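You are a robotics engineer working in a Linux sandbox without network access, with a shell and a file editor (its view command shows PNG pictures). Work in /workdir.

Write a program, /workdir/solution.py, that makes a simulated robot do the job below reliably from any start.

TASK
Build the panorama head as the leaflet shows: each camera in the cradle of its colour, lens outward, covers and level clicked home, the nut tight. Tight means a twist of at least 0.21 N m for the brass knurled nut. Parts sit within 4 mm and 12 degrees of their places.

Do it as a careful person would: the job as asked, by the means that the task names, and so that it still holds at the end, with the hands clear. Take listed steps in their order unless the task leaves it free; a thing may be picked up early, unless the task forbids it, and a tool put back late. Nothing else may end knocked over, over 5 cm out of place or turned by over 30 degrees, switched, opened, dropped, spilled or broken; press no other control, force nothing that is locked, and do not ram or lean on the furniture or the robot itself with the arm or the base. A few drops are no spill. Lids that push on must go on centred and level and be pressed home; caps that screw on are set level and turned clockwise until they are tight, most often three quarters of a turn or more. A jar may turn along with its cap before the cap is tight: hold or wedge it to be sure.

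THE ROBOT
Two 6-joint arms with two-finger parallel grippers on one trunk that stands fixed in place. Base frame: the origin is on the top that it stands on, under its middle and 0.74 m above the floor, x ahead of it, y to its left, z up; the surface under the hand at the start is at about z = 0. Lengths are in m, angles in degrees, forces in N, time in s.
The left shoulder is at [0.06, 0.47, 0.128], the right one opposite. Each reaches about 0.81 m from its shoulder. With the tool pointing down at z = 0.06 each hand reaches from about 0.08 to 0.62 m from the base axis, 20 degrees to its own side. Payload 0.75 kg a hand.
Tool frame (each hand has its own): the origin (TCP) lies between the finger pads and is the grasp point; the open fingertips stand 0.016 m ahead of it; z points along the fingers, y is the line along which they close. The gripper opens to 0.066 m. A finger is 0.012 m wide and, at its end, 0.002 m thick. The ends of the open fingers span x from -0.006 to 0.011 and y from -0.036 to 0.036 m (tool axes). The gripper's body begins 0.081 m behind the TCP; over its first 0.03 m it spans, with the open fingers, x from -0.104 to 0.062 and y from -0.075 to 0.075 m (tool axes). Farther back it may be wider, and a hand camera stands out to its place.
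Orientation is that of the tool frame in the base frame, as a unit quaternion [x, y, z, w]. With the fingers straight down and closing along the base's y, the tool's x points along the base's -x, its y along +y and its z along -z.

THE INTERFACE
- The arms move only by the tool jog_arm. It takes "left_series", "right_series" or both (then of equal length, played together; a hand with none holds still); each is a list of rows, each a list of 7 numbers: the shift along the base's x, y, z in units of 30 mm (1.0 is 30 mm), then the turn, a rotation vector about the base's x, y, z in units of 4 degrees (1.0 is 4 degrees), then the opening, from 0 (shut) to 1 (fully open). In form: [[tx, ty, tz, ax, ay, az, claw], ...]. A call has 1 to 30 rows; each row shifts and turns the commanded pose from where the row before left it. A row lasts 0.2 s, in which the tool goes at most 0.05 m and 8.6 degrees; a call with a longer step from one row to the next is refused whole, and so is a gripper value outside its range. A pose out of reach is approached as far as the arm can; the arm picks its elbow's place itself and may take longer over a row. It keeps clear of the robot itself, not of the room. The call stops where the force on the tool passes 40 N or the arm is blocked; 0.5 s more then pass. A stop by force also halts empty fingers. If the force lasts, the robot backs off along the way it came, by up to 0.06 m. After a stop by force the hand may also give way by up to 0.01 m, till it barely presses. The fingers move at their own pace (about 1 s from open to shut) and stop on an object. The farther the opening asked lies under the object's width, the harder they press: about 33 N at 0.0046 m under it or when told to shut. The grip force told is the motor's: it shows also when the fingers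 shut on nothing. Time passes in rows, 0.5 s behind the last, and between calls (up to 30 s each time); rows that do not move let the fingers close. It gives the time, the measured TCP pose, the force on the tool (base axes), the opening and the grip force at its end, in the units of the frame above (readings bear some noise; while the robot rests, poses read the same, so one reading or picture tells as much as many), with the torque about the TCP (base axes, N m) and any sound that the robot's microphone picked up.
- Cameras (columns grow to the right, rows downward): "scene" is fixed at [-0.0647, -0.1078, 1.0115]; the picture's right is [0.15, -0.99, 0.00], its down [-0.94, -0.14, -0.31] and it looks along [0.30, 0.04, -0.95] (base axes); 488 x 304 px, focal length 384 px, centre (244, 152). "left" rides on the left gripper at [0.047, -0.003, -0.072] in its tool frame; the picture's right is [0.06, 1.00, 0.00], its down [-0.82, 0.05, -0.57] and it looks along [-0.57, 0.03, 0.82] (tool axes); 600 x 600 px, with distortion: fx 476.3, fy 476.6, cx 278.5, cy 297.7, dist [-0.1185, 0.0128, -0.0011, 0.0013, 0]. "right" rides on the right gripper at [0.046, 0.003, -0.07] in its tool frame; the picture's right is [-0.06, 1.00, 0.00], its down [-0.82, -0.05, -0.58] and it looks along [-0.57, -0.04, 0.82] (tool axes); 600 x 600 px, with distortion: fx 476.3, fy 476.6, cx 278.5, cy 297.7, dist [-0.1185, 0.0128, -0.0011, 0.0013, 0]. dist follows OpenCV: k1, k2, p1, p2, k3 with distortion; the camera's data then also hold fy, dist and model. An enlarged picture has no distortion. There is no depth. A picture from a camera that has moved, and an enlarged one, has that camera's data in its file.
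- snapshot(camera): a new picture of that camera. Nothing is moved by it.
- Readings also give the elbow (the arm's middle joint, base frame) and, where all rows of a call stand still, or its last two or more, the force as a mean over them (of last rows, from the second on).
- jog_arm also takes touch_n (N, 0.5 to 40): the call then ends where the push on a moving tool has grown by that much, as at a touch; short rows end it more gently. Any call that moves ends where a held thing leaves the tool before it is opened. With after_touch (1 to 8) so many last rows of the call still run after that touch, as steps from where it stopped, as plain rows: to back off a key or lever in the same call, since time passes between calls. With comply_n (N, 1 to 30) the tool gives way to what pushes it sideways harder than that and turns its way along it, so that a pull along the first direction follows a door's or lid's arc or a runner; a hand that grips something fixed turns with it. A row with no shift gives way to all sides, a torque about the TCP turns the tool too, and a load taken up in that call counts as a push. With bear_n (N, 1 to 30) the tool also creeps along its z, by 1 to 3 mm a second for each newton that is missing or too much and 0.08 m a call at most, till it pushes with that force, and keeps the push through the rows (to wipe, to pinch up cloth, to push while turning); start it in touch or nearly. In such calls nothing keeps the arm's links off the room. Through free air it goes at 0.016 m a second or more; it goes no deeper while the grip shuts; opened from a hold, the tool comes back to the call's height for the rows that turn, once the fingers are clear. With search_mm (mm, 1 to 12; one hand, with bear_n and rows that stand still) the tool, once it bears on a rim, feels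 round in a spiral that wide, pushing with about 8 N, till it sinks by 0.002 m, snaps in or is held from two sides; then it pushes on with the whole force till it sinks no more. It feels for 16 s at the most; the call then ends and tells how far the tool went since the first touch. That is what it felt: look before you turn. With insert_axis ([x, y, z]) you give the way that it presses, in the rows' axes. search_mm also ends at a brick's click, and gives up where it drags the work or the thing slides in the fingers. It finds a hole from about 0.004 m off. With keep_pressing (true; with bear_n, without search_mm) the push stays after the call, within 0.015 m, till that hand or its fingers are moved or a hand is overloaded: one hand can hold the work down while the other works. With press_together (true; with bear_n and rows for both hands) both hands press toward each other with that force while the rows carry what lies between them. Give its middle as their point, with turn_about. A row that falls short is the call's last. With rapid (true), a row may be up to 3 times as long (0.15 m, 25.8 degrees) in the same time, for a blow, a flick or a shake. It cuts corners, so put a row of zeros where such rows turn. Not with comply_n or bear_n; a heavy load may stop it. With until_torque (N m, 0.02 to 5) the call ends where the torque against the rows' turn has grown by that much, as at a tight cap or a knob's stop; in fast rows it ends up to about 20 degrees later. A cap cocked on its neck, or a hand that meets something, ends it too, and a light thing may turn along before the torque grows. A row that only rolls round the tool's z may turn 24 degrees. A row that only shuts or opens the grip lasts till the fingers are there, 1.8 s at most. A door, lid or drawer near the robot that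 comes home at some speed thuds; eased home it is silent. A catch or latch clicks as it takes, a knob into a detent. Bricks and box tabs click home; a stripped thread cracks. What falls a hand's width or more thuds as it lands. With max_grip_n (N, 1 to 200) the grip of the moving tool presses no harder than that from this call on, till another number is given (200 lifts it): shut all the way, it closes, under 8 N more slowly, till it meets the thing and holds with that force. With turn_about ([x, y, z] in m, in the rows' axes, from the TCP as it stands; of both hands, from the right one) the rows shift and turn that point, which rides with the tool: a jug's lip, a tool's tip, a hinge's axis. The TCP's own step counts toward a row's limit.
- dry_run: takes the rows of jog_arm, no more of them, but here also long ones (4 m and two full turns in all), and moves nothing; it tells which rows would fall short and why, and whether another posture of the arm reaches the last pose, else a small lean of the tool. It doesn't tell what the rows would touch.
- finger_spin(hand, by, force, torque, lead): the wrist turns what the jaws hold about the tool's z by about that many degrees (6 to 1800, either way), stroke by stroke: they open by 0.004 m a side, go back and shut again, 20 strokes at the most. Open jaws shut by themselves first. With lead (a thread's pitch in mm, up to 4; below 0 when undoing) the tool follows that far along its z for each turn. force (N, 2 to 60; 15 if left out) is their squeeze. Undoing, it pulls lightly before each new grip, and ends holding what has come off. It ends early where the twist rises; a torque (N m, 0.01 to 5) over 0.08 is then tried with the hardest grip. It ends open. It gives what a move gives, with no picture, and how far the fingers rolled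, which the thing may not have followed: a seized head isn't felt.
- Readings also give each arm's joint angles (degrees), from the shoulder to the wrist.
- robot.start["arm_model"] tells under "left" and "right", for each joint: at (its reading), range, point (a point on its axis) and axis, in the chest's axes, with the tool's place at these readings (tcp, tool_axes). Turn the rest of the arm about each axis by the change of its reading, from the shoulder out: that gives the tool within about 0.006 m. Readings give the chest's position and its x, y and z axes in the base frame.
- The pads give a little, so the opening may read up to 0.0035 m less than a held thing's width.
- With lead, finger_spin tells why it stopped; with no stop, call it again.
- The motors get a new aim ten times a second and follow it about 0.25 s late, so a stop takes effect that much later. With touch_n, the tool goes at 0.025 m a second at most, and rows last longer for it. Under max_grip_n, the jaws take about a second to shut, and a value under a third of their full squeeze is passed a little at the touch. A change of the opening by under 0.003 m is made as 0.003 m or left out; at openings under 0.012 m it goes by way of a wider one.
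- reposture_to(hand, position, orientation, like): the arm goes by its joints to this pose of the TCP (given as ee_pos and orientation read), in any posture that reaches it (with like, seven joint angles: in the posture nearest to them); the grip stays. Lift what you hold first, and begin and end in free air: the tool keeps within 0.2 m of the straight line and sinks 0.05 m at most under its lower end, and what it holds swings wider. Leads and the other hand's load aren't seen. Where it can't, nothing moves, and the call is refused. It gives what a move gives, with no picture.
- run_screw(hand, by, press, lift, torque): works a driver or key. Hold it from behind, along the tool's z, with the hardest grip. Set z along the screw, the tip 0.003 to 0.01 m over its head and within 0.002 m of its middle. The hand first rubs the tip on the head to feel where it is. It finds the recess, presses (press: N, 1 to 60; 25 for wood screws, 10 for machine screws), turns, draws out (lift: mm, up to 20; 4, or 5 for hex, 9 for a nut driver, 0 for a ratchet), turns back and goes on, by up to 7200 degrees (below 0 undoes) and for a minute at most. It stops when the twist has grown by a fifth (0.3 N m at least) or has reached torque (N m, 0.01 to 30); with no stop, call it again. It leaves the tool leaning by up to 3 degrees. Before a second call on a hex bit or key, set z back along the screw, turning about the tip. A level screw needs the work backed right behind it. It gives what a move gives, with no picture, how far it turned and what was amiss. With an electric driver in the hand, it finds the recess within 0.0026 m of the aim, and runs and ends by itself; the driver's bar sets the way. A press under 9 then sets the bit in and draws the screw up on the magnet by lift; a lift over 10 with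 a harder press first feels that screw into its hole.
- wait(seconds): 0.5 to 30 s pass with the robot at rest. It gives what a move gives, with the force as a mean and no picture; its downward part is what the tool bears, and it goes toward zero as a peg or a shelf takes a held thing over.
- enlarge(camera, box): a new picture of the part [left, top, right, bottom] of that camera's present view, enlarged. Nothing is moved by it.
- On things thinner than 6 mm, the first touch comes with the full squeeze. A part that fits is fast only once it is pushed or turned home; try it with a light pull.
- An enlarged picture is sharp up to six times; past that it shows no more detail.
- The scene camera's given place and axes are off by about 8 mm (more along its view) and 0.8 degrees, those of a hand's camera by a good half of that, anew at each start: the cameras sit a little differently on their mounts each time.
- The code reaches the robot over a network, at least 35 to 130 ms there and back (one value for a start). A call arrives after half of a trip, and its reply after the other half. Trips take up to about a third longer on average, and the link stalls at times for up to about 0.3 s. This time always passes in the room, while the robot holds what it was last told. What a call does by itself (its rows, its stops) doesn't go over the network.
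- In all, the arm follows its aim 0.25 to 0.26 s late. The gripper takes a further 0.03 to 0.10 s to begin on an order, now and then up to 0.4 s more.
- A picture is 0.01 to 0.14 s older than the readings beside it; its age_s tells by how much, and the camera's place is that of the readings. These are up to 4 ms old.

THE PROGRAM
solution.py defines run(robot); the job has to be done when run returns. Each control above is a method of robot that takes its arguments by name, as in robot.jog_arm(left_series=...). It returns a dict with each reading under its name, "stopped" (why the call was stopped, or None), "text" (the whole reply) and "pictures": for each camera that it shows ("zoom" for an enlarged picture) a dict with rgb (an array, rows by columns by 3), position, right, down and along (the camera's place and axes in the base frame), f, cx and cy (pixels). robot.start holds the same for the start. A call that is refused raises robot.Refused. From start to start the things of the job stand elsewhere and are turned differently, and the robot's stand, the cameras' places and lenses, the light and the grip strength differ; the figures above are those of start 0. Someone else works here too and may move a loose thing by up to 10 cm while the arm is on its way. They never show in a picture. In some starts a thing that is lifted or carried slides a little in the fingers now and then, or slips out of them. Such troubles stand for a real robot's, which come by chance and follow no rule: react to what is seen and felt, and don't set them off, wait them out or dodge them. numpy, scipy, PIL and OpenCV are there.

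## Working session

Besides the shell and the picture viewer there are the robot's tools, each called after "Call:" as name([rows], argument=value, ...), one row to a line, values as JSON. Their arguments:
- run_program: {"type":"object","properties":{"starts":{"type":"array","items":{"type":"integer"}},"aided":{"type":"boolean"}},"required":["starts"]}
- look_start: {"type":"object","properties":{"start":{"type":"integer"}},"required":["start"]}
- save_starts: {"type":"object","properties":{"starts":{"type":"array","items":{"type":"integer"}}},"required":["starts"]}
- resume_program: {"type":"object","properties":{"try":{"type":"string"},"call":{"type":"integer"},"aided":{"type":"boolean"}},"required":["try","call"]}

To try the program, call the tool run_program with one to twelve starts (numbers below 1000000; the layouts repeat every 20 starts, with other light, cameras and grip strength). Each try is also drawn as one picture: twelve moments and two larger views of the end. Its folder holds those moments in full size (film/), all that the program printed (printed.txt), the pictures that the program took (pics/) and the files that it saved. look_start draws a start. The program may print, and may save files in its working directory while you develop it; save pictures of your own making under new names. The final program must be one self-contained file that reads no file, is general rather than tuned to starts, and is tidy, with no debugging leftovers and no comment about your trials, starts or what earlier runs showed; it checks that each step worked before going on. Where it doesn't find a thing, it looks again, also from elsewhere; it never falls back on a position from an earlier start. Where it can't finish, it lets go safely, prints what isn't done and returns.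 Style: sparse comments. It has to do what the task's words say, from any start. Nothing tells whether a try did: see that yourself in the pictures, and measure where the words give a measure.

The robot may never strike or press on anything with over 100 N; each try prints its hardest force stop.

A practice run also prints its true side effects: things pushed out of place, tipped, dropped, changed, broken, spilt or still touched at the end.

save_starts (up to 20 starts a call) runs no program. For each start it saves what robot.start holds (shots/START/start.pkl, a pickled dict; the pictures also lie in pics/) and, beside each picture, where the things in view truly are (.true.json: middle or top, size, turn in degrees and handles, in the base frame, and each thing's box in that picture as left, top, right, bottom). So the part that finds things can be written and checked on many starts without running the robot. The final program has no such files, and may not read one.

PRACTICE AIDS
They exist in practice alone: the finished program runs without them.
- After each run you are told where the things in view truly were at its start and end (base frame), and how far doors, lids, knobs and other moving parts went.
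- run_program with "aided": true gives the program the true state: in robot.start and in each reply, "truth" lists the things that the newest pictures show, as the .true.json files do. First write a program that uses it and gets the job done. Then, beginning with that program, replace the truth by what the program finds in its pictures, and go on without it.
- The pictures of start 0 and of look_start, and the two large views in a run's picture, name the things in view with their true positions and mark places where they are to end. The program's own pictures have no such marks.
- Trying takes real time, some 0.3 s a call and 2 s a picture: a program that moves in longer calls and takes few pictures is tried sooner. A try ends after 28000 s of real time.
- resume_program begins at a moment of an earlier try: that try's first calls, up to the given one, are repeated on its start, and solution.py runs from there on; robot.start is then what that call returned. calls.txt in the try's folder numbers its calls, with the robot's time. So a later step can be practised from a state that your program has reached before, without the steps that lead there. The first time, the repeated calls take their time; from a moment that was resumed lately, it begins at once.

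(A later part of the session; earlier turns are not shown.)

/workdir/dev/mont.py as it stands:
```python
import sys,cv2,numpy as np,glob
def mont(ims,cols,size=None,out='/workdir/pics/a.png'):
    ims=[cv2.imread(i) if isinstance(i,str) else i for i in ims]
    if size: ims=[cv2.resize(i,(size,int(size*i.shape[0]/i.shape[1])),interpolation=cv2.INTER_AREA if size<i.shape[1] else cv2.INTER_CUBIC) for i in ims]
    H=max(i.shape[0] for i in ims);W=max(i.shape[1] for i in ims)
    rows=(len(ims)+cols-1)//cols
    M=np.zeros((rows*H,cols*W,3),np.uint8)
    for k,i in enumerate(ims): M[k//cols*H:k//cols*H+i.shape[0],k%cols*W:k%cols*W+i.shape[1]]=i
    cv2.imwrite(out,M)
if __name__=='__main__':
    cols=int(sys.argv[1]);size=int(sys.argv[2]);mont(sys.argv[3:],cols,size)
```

View /workdir/pics/a.png

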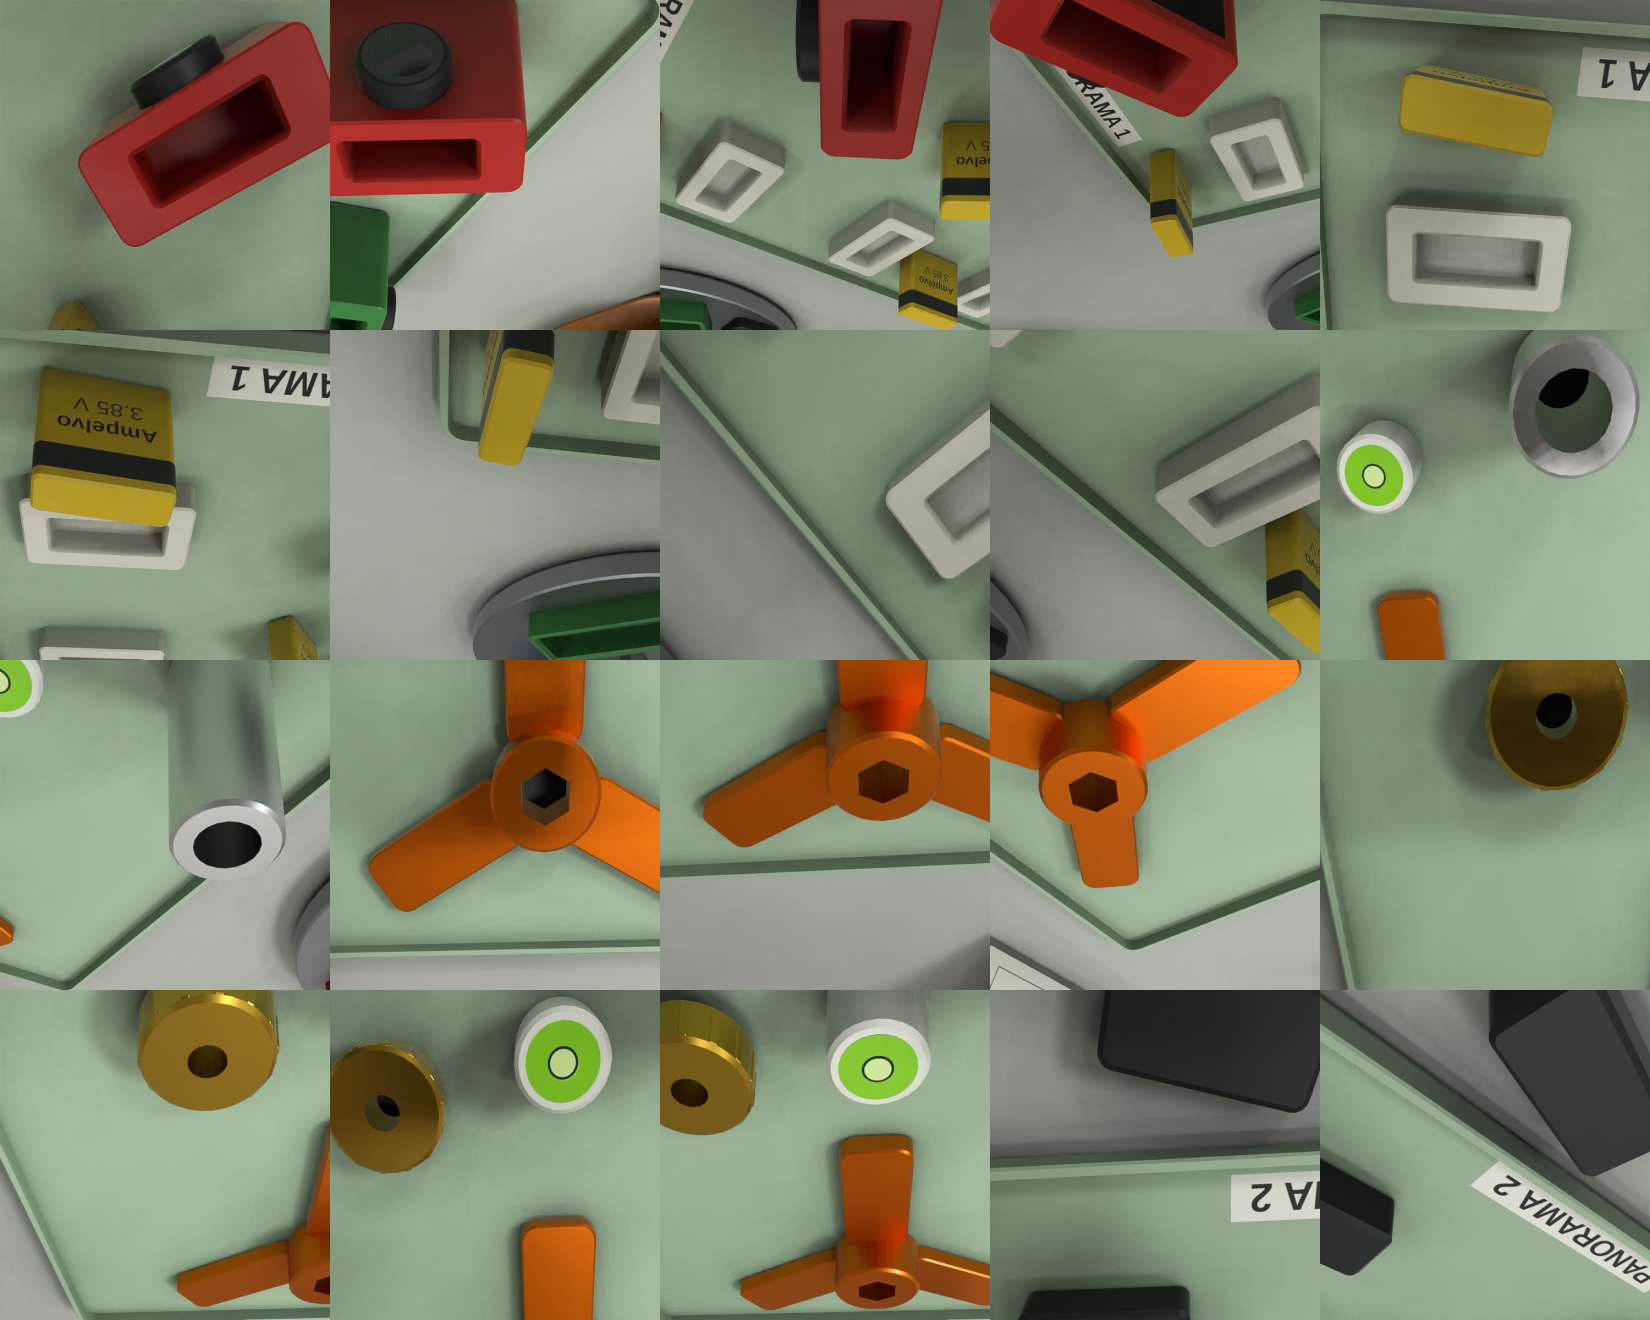

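```bash
cd /workdir
ls runs/003_start10/pics/*zoom.png; python3 dev/mont.py 2 800 runs/003_start10/pics/{043,046,052,055}_zoom.png
```

```text
runs/003_start10/pics/038_zoom.png
runs/003_start10/pics/041_zoom.png
runs/003_start10/pics/045_zoom.png
runs/003_start10/pics/048_zoom.png
runs/003_start10/pics/051_zoom.png
runs/003_start10/pics/055_zoom.png
runs/003_start10/pics/058_zoom.png
runs/003_start10/pics/061_zoom.png[ WARN:0@0.014] global loadsave.cpp:275 findDecoder imread_('runs/003_start10/pics/043_zoom.png'): can't open/read file: check file path/integrity
[ WARN:0@0.014] global loadsave.cpp:275 findDecoder imread_('runs/003_start10/pics/046_zoom.png'): can't open/read file: check file path/integrity
[ WARN:0@0.014] global loadsave.cpp:275 findDecoder imread_('runs/003_start10/pics/052_zoom.png'): can't open/read file: check file path/integrity
Traceback (most recent call last):
  File "/workdir/dev/mont.py", line 11, in <module>
    cols=int(sys.argv[1]);size=int(sys.argv[2]);mont(sys.argv[3:],cols,size)
                                                ~~~~^^^^^^^^^^^^^^^^^^^^^^^^
  File "/workdir/dev/mont.py", line 4, in mont
    if size: ims=[cv2.resize(i,(size,int(size*i.shape[0]/i.shape[1])),interpolation=cv2.INTER_AREA if size<i.shape[1] else cv2.INTER_CUBIC) for i in ims]
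                                              ^^^^^^^
AttributeError: 'NoneType' object has no attribute 'shape'
```

View /workdir/pics/a.png

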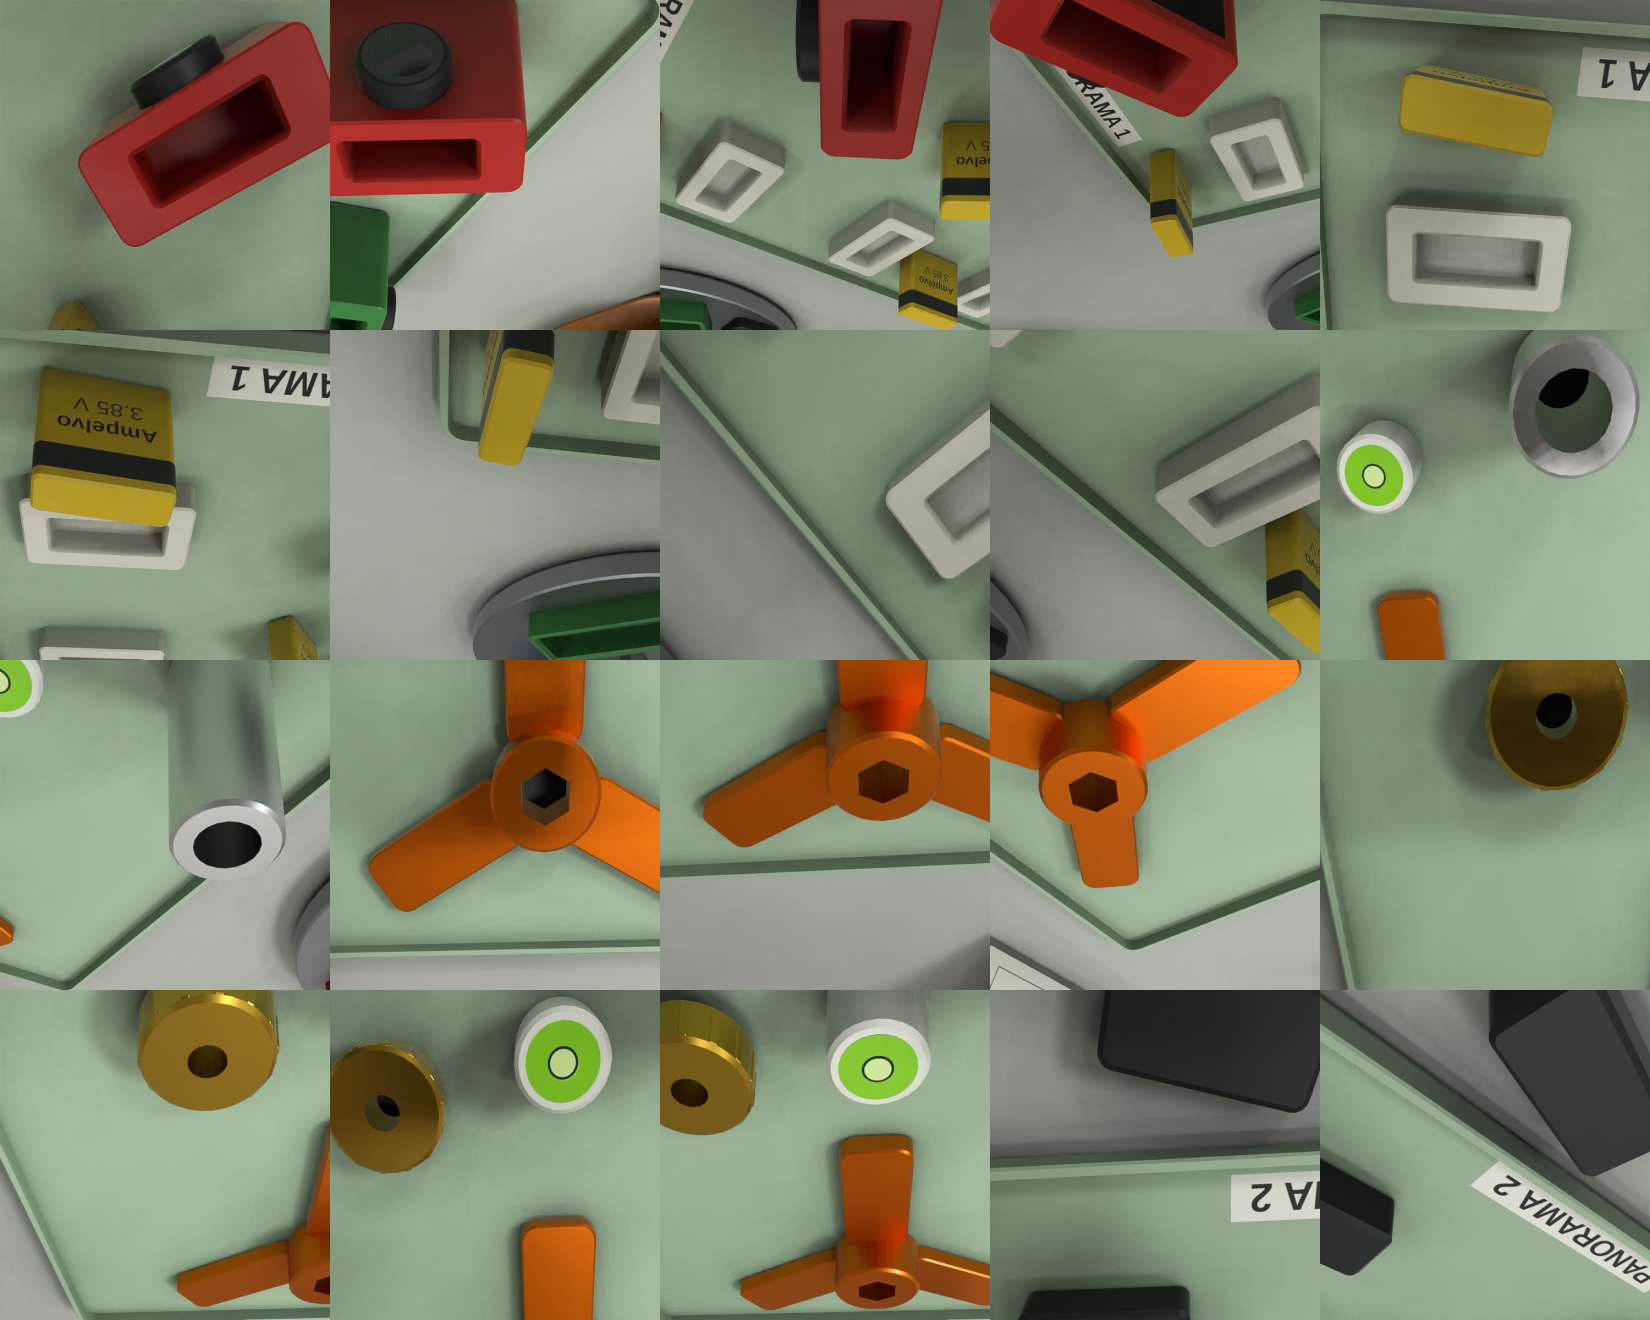

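```bash
cd /workdir; cat > dev/a_geom.py <<'EOF'
"""Builds the panorama head with two arms, guided by the hand cameras."""
import math
from dataclasses import dataclass, field

import cv2
import numpy as np

MM = 1e-3
DEG = math.pi / 180
EX, EY, EZ = np.eye(3)


# ---------------------------------------------------------------- geometry

def unit(v):
    v = np.asarray(v, float)
    return v / (np.linalg.norm(v, axis=-1, keepdims=True) + 1e-15)


def norm(v):
    return float(np.linalg.norm(v))


def rot(v):
    return cv2.Rodrigues(np.asarray(v, float))[0]


def rotvec(R):
    w = np.array([R[2, 1] - R[1, 2], R[0, 2] - R[2, 0], R[1, 0] - R[0, 1]]) / 2
    s, c = norm(w), (np.trace(R[:3, :3]) - 1) / 2
    if s < 1e-6:
        return w if c > 0 else cv2.Rodrigues(np.array(R[:3, :3]))[0].ravel()
    return w * math.atan2(s, c) / s


def rx(a):
    c, s = math.cos(a), math.sin(a)
    return np.array([[1, 0, 0], [0, c, -s], [0, s, c]])


def ry(a):
    c, s = math.cos(a), math.sin(a)
    return np.array([[c, 0, s], [0, 1, 0], [-s, 0, c]])


def rz(a):
    c, s = math.cos(a), math.sin(a)
    return np.array([[c, -s, 0], [s, c, 0], [0, 0, 1]])


def pose(p=(0, 0, 0), R=None):
    T = np.eye(4)
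    T[:3, 3] = p
    if R is not None:
        T[:3, :3] = R
    return T


def inv(T):
    return pose(-T[:3, :3].T @ T[:3, 3], T[:3, :3].T)


def apply(T, points):
    return np.asarray(points) @ T[:3, :3].T + T[:3, 3]


def shifted(T, d):
    return pose(T[:3, 3] + d, T[:3, :3])


def nudged(T, step):
    """T shifted by step[:3] and turned about its own origin by step[3:], in base axes."""
    return pose(T[:3, 3] + step[:3], rot(step[3:]) @ T[:3, :3])


def gap(A, B):
    """The step that nudges A to B."""
    return np.r_[B[:3, 3] - A[:3, 3], rotvec(B[:3, :3] @ A[:3, :3].T)]


def tilt_of(T):
    return math.acos(min(1.0, max(-1.0, T[2, 2])))


def wrap(a):
    return (a + math.pi) % (2 * math.pi) - math.pi


def from_quat(q):
    x, y, z, w = unit(q)
    return rot(unit([x, y, z]) * 2 * math.atan2(norm([x, y, z]), w))


def pointing(heading, lean=0.0):
    """Tool axes for fingers that point down and lean toward heading; the camera is behind."""
    return rz(heading) @ ry(math.pi - lean)


# -------------------------------------------------------------- kinematics

UPPER_ARM = np.array([0.0596, 0.0, 0.3])
FOREARM = 0.3
HAND = 0.1998
JOINT_LOW = np.array([-168, -97, 14, -168, -98, -168]) * DEG
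JOINT_HIGH = np.array([168, 63, 170, 168, 118, 168]) * DEG


def forward(shoulder, q):
    """Tool pose, joint points and joint axes."""
    R0 = rz(q[0])
    R1 = R0 @ ry(q[1])
    R2 = R1 @ ry(q[2])
    R3 = R2 @ rz(q[3])
    R4 = R3 @ ry(q[4])
    elbow = shoulder + R1 @ UPPER_ARM
    wrist = elbow + R2[:, 2] * FOREARM
    points = np.array([shoulder, shoulder, elbow, wrist, wrist, wrist])
    axes = np.array([EZ, R0[:, 1], R0[:, 1], R2[:, 2], R3[:, 1], R4[:, 2]])
    return pose(wrist + R4[:, 2] * HAND, R4 @ rz(q[5])), points, axes


def jacobian(shoulder, q):
    T, points, axes = forward(shoulder, q)
    return np.hstack([np.cross(axes, T[:3, 3] - points), axes]).T


def inverse(shoulder, T):
    """Joint angles with the elbow up and the wrist bent down; None when too far."""
    w = T[:3, 3] - T[:3, 2] * HAND - shoulder
    upper, bend = norm(UPPER_ARM), math.atan2(UPPER_ARM[0], UPPER_ARM[2])
    c = (w @ w - upper ** 2 - FOREARM ** 2) / (2 * upper * FOREARM)
    if abs(c) > 1:
        return None
    knee = math.acos(c)
    q0 = math.atan2(w[1], w[0])
    q1 = (math.atan2(math.hypot(w[0], w[1]), w[2]) - bend
          - math.atan2(FOREARM * math.sin(knee), upper + FOREARM * c))
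    q2 = knee + bend
    M = (rz(q0) @ ry(q1 + q2)).T @ T[:3, :3]
    return np.array([q0, q1, q2, math.atan2(M[1, 2], M[0, 2]),
                     math.atan2(math.hypot(M[0, 2], M[1, 2]), M[2, 2]), math.atan2(M[2, 1], -M[2, 0])])
EOF
cat > dev/xlib2.py <<'EOF'
import pickle
class X:
    def __init__(s,robot):
        s.r=robot; s.last=robot.start; s.op={'left':1,'right':1}; s.log=[]; s.moves=[]
        s.S={'left':np.array([0.06,0.47,0.128]),'right':np.array([0.06,-0.47,0.128])}
        s.cmd={h:s.read(h) for h in s.S}
    def read(s,h): return pose(s.last[h+'_ee_pos'],from_quat(s.last[h+'_orientation']))
    def ok(s,h,T):
        q=inverse(s.S[h],T)
        return q is not None and (q>JOINT_LOW).all() and (q<JOINT_HIGH).all() and q[2]>30*DEG and q[4]>20*DEG
    def path(s,h,Ts,hold=0,**k):
        rows=[]
        for T in Ts:
            g=gap(s.cmd[h],T); rows.append(list(g[:3]/0.03)+list(g[3:]/(4*DEG))+[s.op[h]]); s.cmd[h]=T
        rows+=[[0]*6+[s.op[h]]]*hold
        for i in range(0,len(rows),30):
            s.last=s.r.jog_arm(**{h+'_series':rows[i:i+30]},**k)
        s.moves.append(dict(h=h,cmd=s.cmd[h],state={k:v for k,v in s.last.items() if k not in('pictures','truth')}))
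        if s.last['stopped']: print('STOP',s.last['stopped'])
        return s.last
    def go(s,h,T,**k):
        q0=inverse(s.S[h],s.cmd[h]); q1=inverse(s.S[h],T); g=gap(s.cmd[h],T)
        n=int(max(1,norm(g[:3])/0.03,np.abs(q1-q0).max()/(5*DEG)))+1
        while True:
            Ts=[forward(s.S[h],q0+(q1-q0)*i/n)[0] for i in range(n+1)]
            if all(norm(gap(a,b)[:3])<0.045 and norm(gap(a,b)[3:])<8*DEG for a,b in zip(Ts,Ts[1:])): break
            n+=1
        return s.path(h,Ts[1:],**k)
    def line(s,h,T,n=None,**k):
        A=s.cmd[h]; g=gap(A,T)
        n=n or int(max(norm(g[:3])/0.02,norm(g[3:])/(6*DEG)))+1
        return s.path(h,[nudged(A,g*(i+1)/n) for i in range(n)],**k)
    def snap(s,h,tag='',box=None):
        r=s.r.snapshot(camera=h) if box is None else s.r.enlarge(camera=h,box=[float(b) for b in box])
        p=dict(list(r['pictures'].values())[0])
        s.log.append(dict(tag=tag,cam=h,box=box,pic=p,cmd=s.cmd.get(h),state={k:v for k,v in s.last.items() if k not in('pictures','text','truth')},truth=r.get('truth')))
        return r
    def save(s): pickle.dump(s.log,open('log.pkl','wb')); pickle.dump(s.moves,open('moves.pkl','wb'))
    def view(s,tgt,dist,R,side=-0.3):
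        cam=np.array([0.0465,0,-0.071]); ray=unit([side,0,1.0])
        return pose(np.array(tgt)-R@(cam+ray*dist),R)
EOF
cat > dev/t1.py <<'EOF'
def run(robot):
    x=X(robot); rng=np.random.default_rng(1)
    H=np.array([t for t in robot.start['truth'] if 'head' in t['name'] and 'steel' in t['name']][0]['centre']); H[2]=0.03
    park={h:pose([0.3,0.36*sg,0.22],pointing(0)) for h,sg in (('left',1),('right',-1))}
    for h in park: x.go(h,park[h])
    x.snap('left','full',box=[0,0,600,600]); x.snap('left','raw')
    for h,sg in (('right',-1),('left',1)):
        k=0
        while k<26:
            R=pointing(-sg*55*DEG+rng.uniform(-130,130)*DEG,rng.uniform(-25,45)*DEG)@rx(rng.uniform(-20,20)*DEG)
            T=x.view(H,rng.uniform(0.22,0.32),R)
            if T[2,3]<0.15 or not x.ok(h,T) or apply(T,[-0.11,0,-0.09])[2]<0.15: continue
            x.go(h,T,hold=2); k+=1
            x.snap(h,'head',box=[90,0,470,380])
        x.go(h,park[h])
    x.save()
EOF
cat dev/a_geom.py dev/xlib2.py dev/t1.py > solution.py
```

```text
(no output)
```

Call:
run_program(starts=[10,1], aided=true)

```text
start 10: the program ran to its end; ended at 248 s after 117 calls; force stops 0; side effects: none; picture: runs/005_start10/film.png
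truly, at the start (base frame, m): round steel head middle [0.29, -0.001, 0.052], turned 89.0 degrees; red mini camera middle [0.241, 0.3, 0.026], turned -58.0 degrees; yellow power cell middle [0.365, 0.184, 0.021], turned 179.0 degrees; green mini camera middle [0.347, 0.325, 0.026], turned -166.0 degrees; yellow power cell middle [0.209, 0.191, 0.021], turned 81.0 degrees; blue mini camera middle [0.417, 0.268, 0.026], turned -93.0 degrees; yellow power cell middle [0.318, 0.268, 0.021], turned 36.0 degrees; silver spacer tube middle [0.269, -0.181, 0.033], turned 21.0 degrees; orange three-armed clamp middle [0.384, -0.235, 0.013], turned -90.0 degrees; black cell cover middle [0.226, -0.169, 0.011], turned -90.0 degrees; black cell cover middle [0.159, -0.274, 0.007], turned 75.0 degrees; black cell cover middle [0.226, -0.301, 0.011], turned -90.0 degrees; brass knurled nut middle [0.298, -0.279, 0.012], turned 93.0 degrees; white bubble level middle [0.288, -0.235, 0.015], turned -90.0 degrees; green clamp parts tray middle [0.318, -0.235, 0.005], turned -90.0 degrees; green camera tray middle [0.327, 0.247, 0.007], turned -92.0 degrees
truly, at the end (base frame, m): round steel head middle [0.29, -0.001, 0.052], turned 89.0 degrees; red mini camera middle [0.241, 0.3, 0.026], turned -58.0 degrees; yellow power cell middle [0.365, 0.184, 0.021], turned 179.0 degrees; green mini camera middle [0.347, 0.325, 0.026], turned -166.0 degrees; yellow power cell middle [0.209, 0.191, 0.021], turned 81.0 degrees; blue mini camera middle [0.417, 0.268, 0.026], turned -93.0 degrees; yellow power cell middle [0.318, 0.268, 0.021], turned 36.0 degrees; silver spacer tube middle [0.269, -0.181, 0.033], turned 21.0 degrees; orange three-armed clamp middle [0.384, -0.235, 0.013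], turned -90.0 degrees; black cell cover middle [0.226, -0.169, 0.011], turned -90.0 degrees; black cell cover middle [0.159, -0.274, 0.007], turned 75.0 degrees; black cell cover middle [0.226, -0.301, 0.011], turned -90.0 degrees; brass knurled nut middle [0.298, -0.279, 0.012], turned 93.0 degrees; white bubble level middle [0.288, -0.235, 0.015], turned -90.0 degrees; green camera tray middle [0.327, 0.247, 0.007], turned -92.0 degrees; towel middle [0.301, 0.515, 0.029], its own corners [[0.396, 0.472, 0.005], [0.363, 0.565, 0.001], [0.217, 0.523, 0.001], [0.258, 0.459, 0.001]], 29% lying open

start 1: the program ran to its end; ended at 257 s after 118 calls; force stops 0; side effects: none; picture: runs/005_start1/film.png
truly, at the start (base frame, m): round steel head middle [0.318, 0.0, 0.052], turned -90.0 degrees; red mini camera middle [0.204, 0.217, 0.026], turned -69.0 degrees; yellow power cell middle [0.31, 0.248, 0.021], turned 118.0 degrees; green mini camera middle [0.463, 0.282, 0.022], turned -82.0 degrees; yellow power cell middle [0.226, 0.144, 0.015], turned -57.0 degrees; blue mini camera middle [0.36, 0.28, 0.026], turned 69.0 degrees; yellow power cell middle [0.275, 0.233, 0.021], turned 99.0 degrees; silver spacer tube middle [0.298, -0.164, 0.033], turned -63.0 degrees; orange three-armed clamp middle [0.384, -0.235, 0.013], turned -90.0 degrees; black cell cover middle [0.273, -0.225, 0.011], turned -156.0 degrees; black cell cover middle [0.011, -0.24, 0.007], turned 71.0 degrees; black cell cover middle [0.111, -0.236, 0.007], turned -125.0 degrees; brass knurled nut middle [0.301, -0.306, 0.012], turned -69.0 degrees; white bubble level middle [0.238, -0.118, 0.011], turned -133.0 degrees; green camera tray middle [0.317, 0.235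, 0.007], turned -78.0 degrees; green clamp parts tray middle [0.318, -0.235, 0.005], turned -90.0 degrees
truly, at the end (base frame, m): round steel head middle [0.318, 0.0, 0.052], turned -90.0 degrees; red mini camera middle [0.204, 0.217, 0.026], turned -69.0 degrees; yellow power cell middle [0.31, 0.248, 0.021], turned 118.0 degrees; green mini camera middle [0.463, 0.282, 0.022], turned -82.0 degrees; yellow power cell middle [0.226, 0.144, 0.015], turned -57.0 degrees; blue mini camera middle [0.36, 0.28, 0.026], turned 69.0 degrees; yellow power cell middle [0.275, 0.233, 0.021], turned 99.0 degrees; silver spacer tube middle [0.298, -0.164, 0.033], turned -63.0 degrees; orange three-armed clamp middle [0.384, -0.235, 0.013], turned -90.0 degrees; black cell cover middle [0.273, -0.225, 0.011], turned -156.0 degrees; black cell cover middle [0.011, -0.24, 0.007], turned 71.0 degrees; black cell cover middle [0.111, -0.236, 0.007], turned -125.0 degrees; brass knurled nut middle [0.301, -0.306, 0.012], turned -69.0 degrees; white bubble level middle [0.238, -0.118, 0.011], turned -133.0 degrees; towel middle [0.301, 0.515, 0.029], its own corners [[0.396, 0.472, 0.005], [0.363, 0.564, 0.001], [0.217, 0.523, 0.001], [0.258, 0.459, 0.001]], 29% lying open; green camera tray middle [0.317, 0.235, 0.007], turned -78.0 degrees
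```

```bash
ls /workdir/runs
```

```text
002_start4
003_start10
004_start10
005_start1
005_start10
```

```bash
cd /workdir
cat > dev/an1.py <<'EOF'
import sys;sys.path.insert(0,'dev')
from a_geom import *
import pickle
np.set_printoptions(precision=2,suppress=True,linewidth=170)
S={'left':np.array([0.06,0.47,0.128]),'right':np.array([0.06,-0.47,0.128])}
for run in ('005_start10','005_start1'):
  M=pickle.load(open(f'runs/{run}/moves.pkl','rb'))
  for h in S:
    prev=None;E=[];D=[];TAU=[]
    for m in M:
        if m['h']!=h: continue
        st=m['state'];T=pose(st[h+'_ee_pos'],from_quat(st[h+'_orientation']))
        q=inverse(S[h],T);qc=inverse(S[h],m['cmd'])
        tau=jacobian(S[h],q).T@np.r_[st[h+'_ft_force'],st[h+'_moment']]
        if prev is not None: E.append((qc-q)/DEG);D.append((qc-prev)/DEG);TAU.append(tau)
        prev=qc
    E,D,TAU=map(np.array,(E,D,TAU))
    print(run,h)
    for j in range(6):
        p=D[:,j]>2;n=D[:,j]<-2
        k=np.polyfit(E[:,j]*DEG,TAU[:,j],1)
        print(j,'pos %.2f+-%.2f neg %.2f+-%.2f'%(E[p,j].mean(),E[p,j].std(),E[n,j].mean(),E[n,j].std()),'tau pos %.2f+-%.2f neg %.2f+-%.2f'%(TAU[p,j].mean(),TAU[p,j].std(),TAU[n,j].mean(),TAU[n,j].std()),'K',k)
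L=pickle.load(open('runs/005_start10/log.pkl','rb'))
print({k:v for k,v in L[0]['pic'].items() if k!='rgb'},L[0]['pic']['rgb'].shape)
from mont import mont
L2=pickle.load(open('runs/005_start1/log.pkl','rb'))
mont([l['pic']['rgb'][...,::-1] for l in L[:6]+L2[:2]+L2[30:34]],4,330)
EOF
python3 dev/an1.py
```

```text
005_start10 left
0 pos -0.10+-0.25 neg -0.40+-0.27 tau pos -0.09+-0.51 neg 0.10+-0.22 K [-14.22  -0.05]
1 pos -0.17+-1.11 neg -1.84+-0.75 tau pos 0.55+-0.60 neg -0.03+-0.45 K [2.71 0.26]
2 pos 0.86+-0.83 neg 0.64+-1.95 tau pos -1.72+-0.45 neg 1.87+-0.70 K [ 0.53 -0.13]
3 pos 0.82+-0.73 neg 0.45+-0.82 tau pos 0.05+-0.15 neg -0.01+-0.20 K [-4.35  0.04]
4 pos -0.96+-1.47 neg -1.25+-0.90 tau pos 1.07+-0.83 neg -1.09+-0.36 K [-1.51 -0.06]
5 pos -0.36+-0.92 neg -0.61+-0.77 tau pos -0.02+-0.02 neg 0.01+-0.02 K [-0.09 -0.01]
005_start10 right
0 pos 0.24+-0.34 neg 0.15+-0.41 tau pos -0.29+-0.46 neg -0.05+-0.39 K [15.91 -0.2 ]
1 pos -0.35+-1.23 neg -1.68+-0.97 tau pos 0.73+-0.72 neg 0.14+-0.47 K [0.59 0.47]
2 pos 1.55+-0.89 neg 1.38+-2.07 tau pos -1.67+-0.43 neg 2.23+-0.56 K [-3.36  0.39]
3 pos -0.59+-1.13 neg -0.38+-0.75 tau pos 0.07+-0.15 neg -0.03+-0.18 K [2.51 0.05]
4 pos -1.29+-1.55 neg -2.18+-0.93 tau pos 1.34+-0.81 neg -1.04+-0.48 K [8.98 0.55]
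5 pos 0.26+-0.42 neg 0.27+-1.29 tau pos -0.01+-0.02 neg 0.01+-0.03 K [-0.25  0.  ]
005_start1 left
0 pos -0.29+-0.27 neg -0.37+-0.28 tau pos -0.20+-0.58 neg 0.02+-0.35 K [-29.68  -0.24]
1 pos 0.08+-0.73 neg -1.67+-0.80 tau pos 0.99+-0.67 neg -0.00+-0.53 K [20.4   0.69]
2 pos 1.11+-0.86 neg 0.23+-1.30 tau pos -1.83+-0.53 neg 2.51+-0.55 K [-29.3    0.61]
3 pos 0.82+-0.63 neg 0.48+-0.88 tau pos -0.05+-0.18 neg -0.01+-0.20 K [-3.61  0.01]
4 pos -1.16+-1.44 neg -1.48+-1.02 tau pos 1.53+-0.80 neg -1.08+-0.75 K [11.11  0.48]
5 pos -0.23+-0.71 neg -0.51+-0.85 tau pos -0.01+-0.02 neg 0.02+-0.04 K [-0.5  0. ]
005_start1 right
0 pos 0.18+-0.39 neg 0.27+-0.40 tau pos -0.24+-0.56 neg 0.06+-0.39 K [ 7.7  -0.09]
1 pos 0.04+-0.87 neg -1.39+-0.82 tau pos 0.88+-0.77 neg 0.02+-0.69 K [12.38  0.62]
2 pos 0.96+-0.78 neg 0.24+-1.32 tau pos -2.02+-0.52 neg 2.39+-0.61 K [-30.76   0.67]
3 pos -0.60+-0.96 neg -0.16+-0.69 tau pos 0.03+-0.19 neg 0.04+-0.19 K [-0.01  0.04]
4 pos -0.69+-1.28 neg -1.65+-0.94 tau pos 1.56+-0.64 neg -1.14+-0.50 K [15.9   0.67]
5 pos 0.30+-0.44 neg 0.48+-0.92 tau pos -0.00+-0.02 neg -0.01+-0.03 K [-0.64 -0.  ]
{'position': array([0.25, 0.36, 0.29]), 'right': array([-0.06,  1.  ,  0.01]), 'down': array([0.82, 0.05, 0.56]), 'along': array([ 0.56,  0.04, -0.83]), 'f': 423.8, 'cx': 277.1, 'cy': 296.0, 'age_s': 0.125} (600, 600, 3)
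```

View /workdir/pics/a.png

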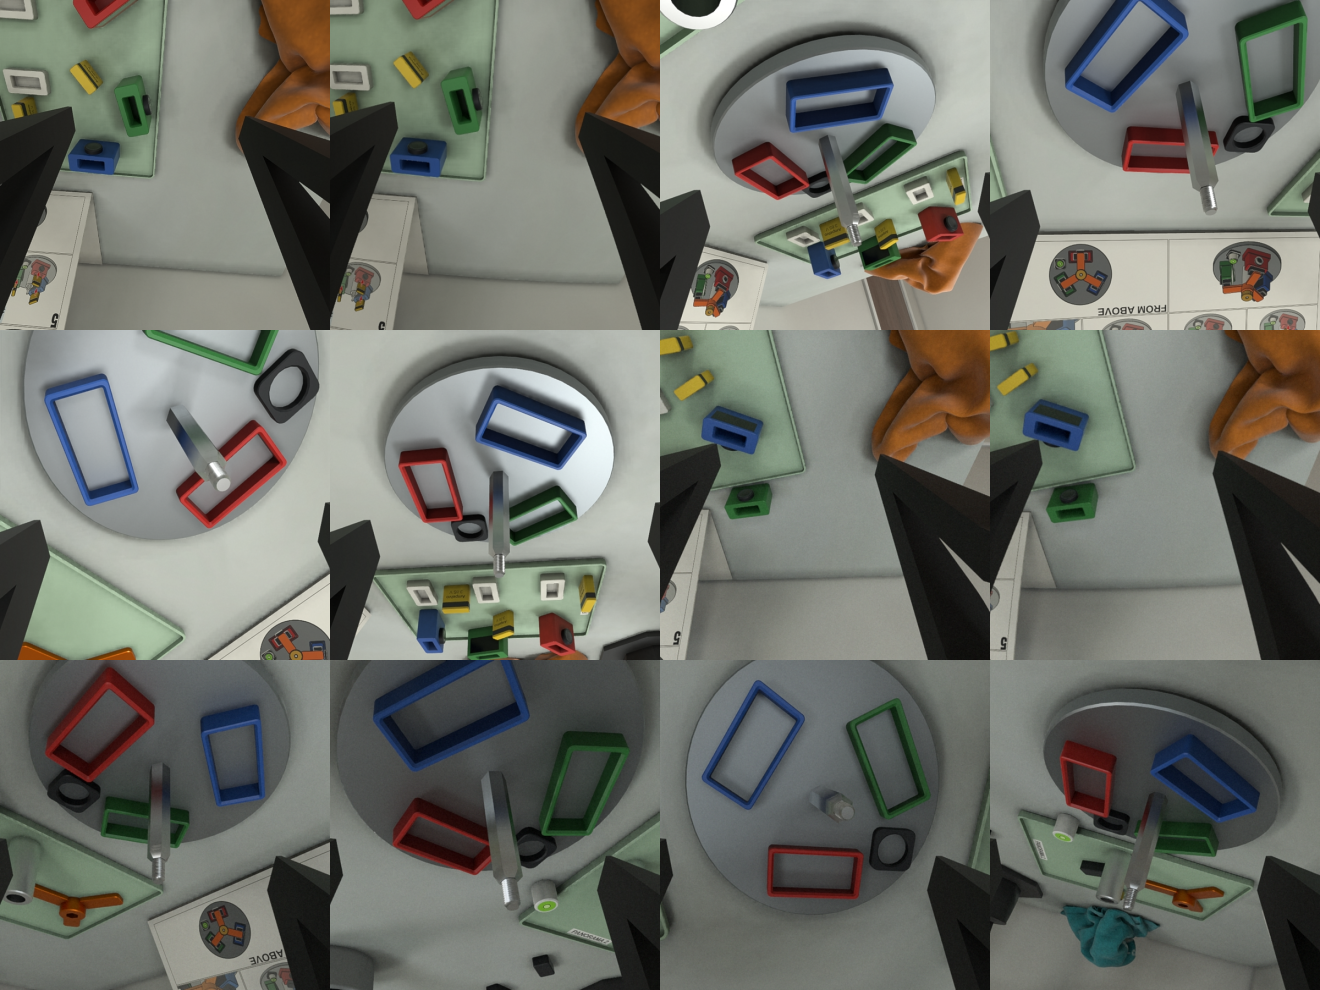

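```bash
cd /workdir; cat > dev/an1.py <<'EOF'
import sys;sys.path.insert(0,'dev')
from a_geom import *
import pickle
np.set_printoptions(precision=1,suppress=True,linewidth=170,formatter={'float':lambda v:'%5.1f'%v})
S={'left':np.array([0.06,0.47,0.128]),'right':np.array([0.06,-0.47,0.128])}
for run in ('005_start10',):
  M=pickle.load(open(f'runs/{run}/moves.pkl','rb'))
  for h in ('right',):
    prev=None
    for m in M:
        if m['h']!=h: continue
        st=m['state'];T=pose(st[h+'_ee_pos'],from_quat(st[h+'_orientation']))
        q=inverse(S[h],T);qc=inverse(S[h],m['cmd'])
        tau=jacobian(S[h],q).T@np.r_[st[h+'_ft_force'],st[h+'_moment']]
        g=gap(T,m['cmd'])
        if prev is not None: print(np.r_[g[:3]*1000,g[3:]/DEG],''.join('+' if d>0 else '-' for d in qc-prev),(qc-q)/DEG,tau,np.array(st[h+'_ft_force']))
        prev=qc
print(M[5]['state']['text'][-400:])
EOF
python3 dev/an1.py
```

```text
[ -0.3   0.9  -0.8   0.4  -1.7  -0.2] +-++-- [  0.9  -0.5   0.9  -0.1  -2.3  -0.4] [ -0.5  -0.1  -1.7   0.1  -0.8  -0.1] [  4.2   3.0   1.2]
[  0.4   3.4  -4.0  -0.3   0.2  -0.2] ++--++ [ -0.1   1.0  -0.6   0.1  -0.0   0.2] [ -0.4  -0.3   0.9   0.1   0.8   0.0] [ -0.3  -4.0   0.3]
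[  2.3   1.5  -3.0   0.6   1.0  -0.4] -+-+++ [ -0.6   0.3  -0.0   1.1  -0.6  -0.1] [ -0.3   0.8   2.2  -0.0   1.3  -0.0] [ -2.0  -6.8  -3.0]
[ -0.9  -1.8   2.9   0.8  -2.2  -0.4] --++-- [  0.7  -1.6   1.5  -1.4  -2.2   0.9] [ -0.1   0.2  -1.3   0.2  -0.7   0.0] [  2.7   3.8   0.9]
[  1.9  -0.4  -9.7  -0.4  -0.9  -0.5] -+++-- [  0.3   0.6   1.2  -0.5  -2.3  -0.1] [  0.1  -1.0  -1.2   0.2  -0.2  -0.0] [  0.5   1.0   2.7]
[ -0.7   0.8  -3.6   1.1  -1.6   0.3] ++--+- [  0.3  -3.4   6.8  -1.0  -5.1  -1.3] [  0.0   1.5   2.4  -0.1   2.1  -0.0] [ -6.6  -9.3  -5.6]
[ -0.3  -1.2  12.5   2.5  -2.9  -0.8] --++-- [ -0.3  -3.1   2.6   0.9  -2.8  -1.8] [ -1.2  -0.4  -2.2   0.3  -1.5   0.0] [  7.3   4.2   1.5]
[  0.9   1.6  -2.9   1.2  -1.6   0.1] ++--++ [  0.3  -1.4   2.9  -0.8  -3.4  -0.2] [  0.0   0.7   2.3  -0.1   1.7   0.0] [ -4.7  -8.2  -2.6]
[  1.1  -0.8   0.4   0.8  -2.0  -1.2] --++-+ [  0.6  -1.2   1.5   0.0  -3.0   0.0] [ -0.3   0.3  -1.4   0.2  -0.8  -0.0] [  4.1   3.7   0.0]
[ -0.4   0.8  -3.4  -0.1  -1.6   0.2] ++--++ [  0.7  -0.5   1.7  -1.5  -1.5   0.6] [ -0.4   1.3   2.7   0.1   2.0   0.0] [ -3.5 -10.4  -4.3]
[  0.2  -1.3  13.4   3.1  -2.2   0.6] +-+--- [  0.5  -3.1   3.0  -1.6  -3.1   1.3] [  0.2  -0.3  -2.6  -0.4  -2.0  -0.0] [  3.5  10.5   1.8]
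[  0.7  -2.9   9.0   1.9  -1.8  -0.3] --++-+ [  0.3  -2.1   1.6  -1.2  -1.8   1.0] [  0.3  -0.2  -2.0  -0.1  -1.3  -0.0] [  2.3   7.0   2.1]
[  1.4   0.3  -3.4   1.1  -1.6   0.3] -+-++- [  0.2  -1.7   3.7  -0.9  -3.7  -0.1] [  0.2   1.5   2.6   0.0   1.8   0.0] [ -4.9  -8.5  -4.4]
[ -0.5   1.0  -2.8   0.2   0.4  -0.7] ++--++ [ -0.1   0.5  -0.5   0.6   0.1   0.6] [ -1.1   1.1   2.6   0.3   2.1  -0.0] [ -1.0 -11.8  -3.1]
[  1.3  -3.4  15.5   1.7  -0.6  -0.1] ---++- [ -0.2  -2.0   0.4  -0.0  -0.2  -0.1] [  0.4   1.5   1.0   0.2   0.0   0.0] [ -1.1  -0.8  -3.4]
[  0.7  -0.4   4.4   1.0  -1.6  -0.6] --++-- [  0.6  -0.9   0.7  -2.8  -1.3   2.8] [  0.4   0.5  -1.2   0.1  -0.7  -0.0] [  1.7   5.6  -0.5]
[  2.3   1.3  -4.3  -0.4  -0.5  -0.0] -+-+++ [  0.1   0.6  -0.2  -0.6  -0.4   0.0] [  0.2   0.7   2.6  -0.3   1.7  -0.0] [ -4.9  -7.6  -2.9]
[ -1.0   0.9  -4.0  -0.3   0.3   0.6] ++--++ [  0.1   0.3   0.3   0.1  -0.2  -0.5] [ -0.1   1.2   2.7  -0.2   1.8  -0.0] [ -3.6  -8.4  -4.6]
[  1.3  -1.1   1.4   0.9  -1.8  -1.0] --++-- [  0.7  -0.9   1.2  -2.7  -2.5   2.9] [ -0.1   0.2  -1.5   0.1  -0.7  -0.0] [  2.8   4.7   0.3]
[  1.0   1.8  -3.6   0.7   0.6  -0.3] ++--++ [ -0.3   0.1   0.4   0.8  -1.0   0.3] [ -0.8   1.2   2.5   0.0   1.7  -0.0] [ -1.5  -8.9  -3.5]
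[  0.8  -2.5   2.4   0.7  -1.4  -0.5] --++-- [  0.2  -1.2   1.1  -1.2  -1.4   0.8] [  0.1  -0.0  -1.8   0.2  -1.0   0.0] [  2.6   5.2   1.5]
[ -0.9   1.6  -4.9  -0.3   0.1  -0.4] ++--++ [  0.1   0.8  -0.2  -0.0   0.0   0.7] [ -0.7   0.0   1.1   0.1   0.8   0.0] [  0.8  -3.7  -0.5]
[  0.8  -0.9  -3.5   0.1   1.0  -0.1] -+-++- [ -0.6  -0.1   0.8   1.1  -0.5  -0.3] [  0.2   0.4   1.9   0.1   1.4   0.0] [ -3.0  -6.7  -2.9]
[ -1.2  -0.6   5.5   1.2   0.1  -0.2] +-+--- [  0.3  -0.9   0.2  -0.2   0.0   0.7] [  0.5   0.3  -1.4  -0.3  -1.0   0.1] [ -0.5   6.0  -0.4]
[  1.0  -1.1  -3.4   0.2  -1.4   0.1] -+-++- [  0.3  -1.4   2.9  -1.2  -2.4  -0.4] [ -0.1   1.3   2.5  -0.2   1.8   0.0] [ -4.8  -8.7  -4.8]
[ -1.9  -3.5  11.3   2.6  -2.7  -0.4] --++-- [ -0.1  -3.5   3.4   0.1  -3.5  -0.9] [ -0.5  -0.1  -2.2   0.2  -1.6   0.0] [  6.1   6.5   1.8]
[ -2.7  -3.6  -2.6  -0.6  -0.5  -0.3] --+-++ [  0.1  -0.8   1.2  -0.7  -0.6   0.4] [ -0.1  -0.1  -1.3  -0.0  -0.9  -0.0] [  3.8   1.4   1.5]
, 3.8, 0.9]
right_mean force: [3.33, 4.84, 1.16]
right_moment: [-0.09, 0.13, 0.03]
right_opening: 0.0659
right_grasp_force: 0.1
right_joint angles: [50.0, -10.5, 0.0, 111.0, 17.6, 56.1, -42.7]
right_elbow: [0.062, -0.467, 0.4339]
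right joints allow a turn about the tool's z of: [210.0, -130.0]
chest position: [0.0001, -0.0001, 0.1279]
chest axes: [[1.0, 0.0, 0.0], [0.0, 1.0, 0.0], [0.0, 0.0, 1.0]]
```

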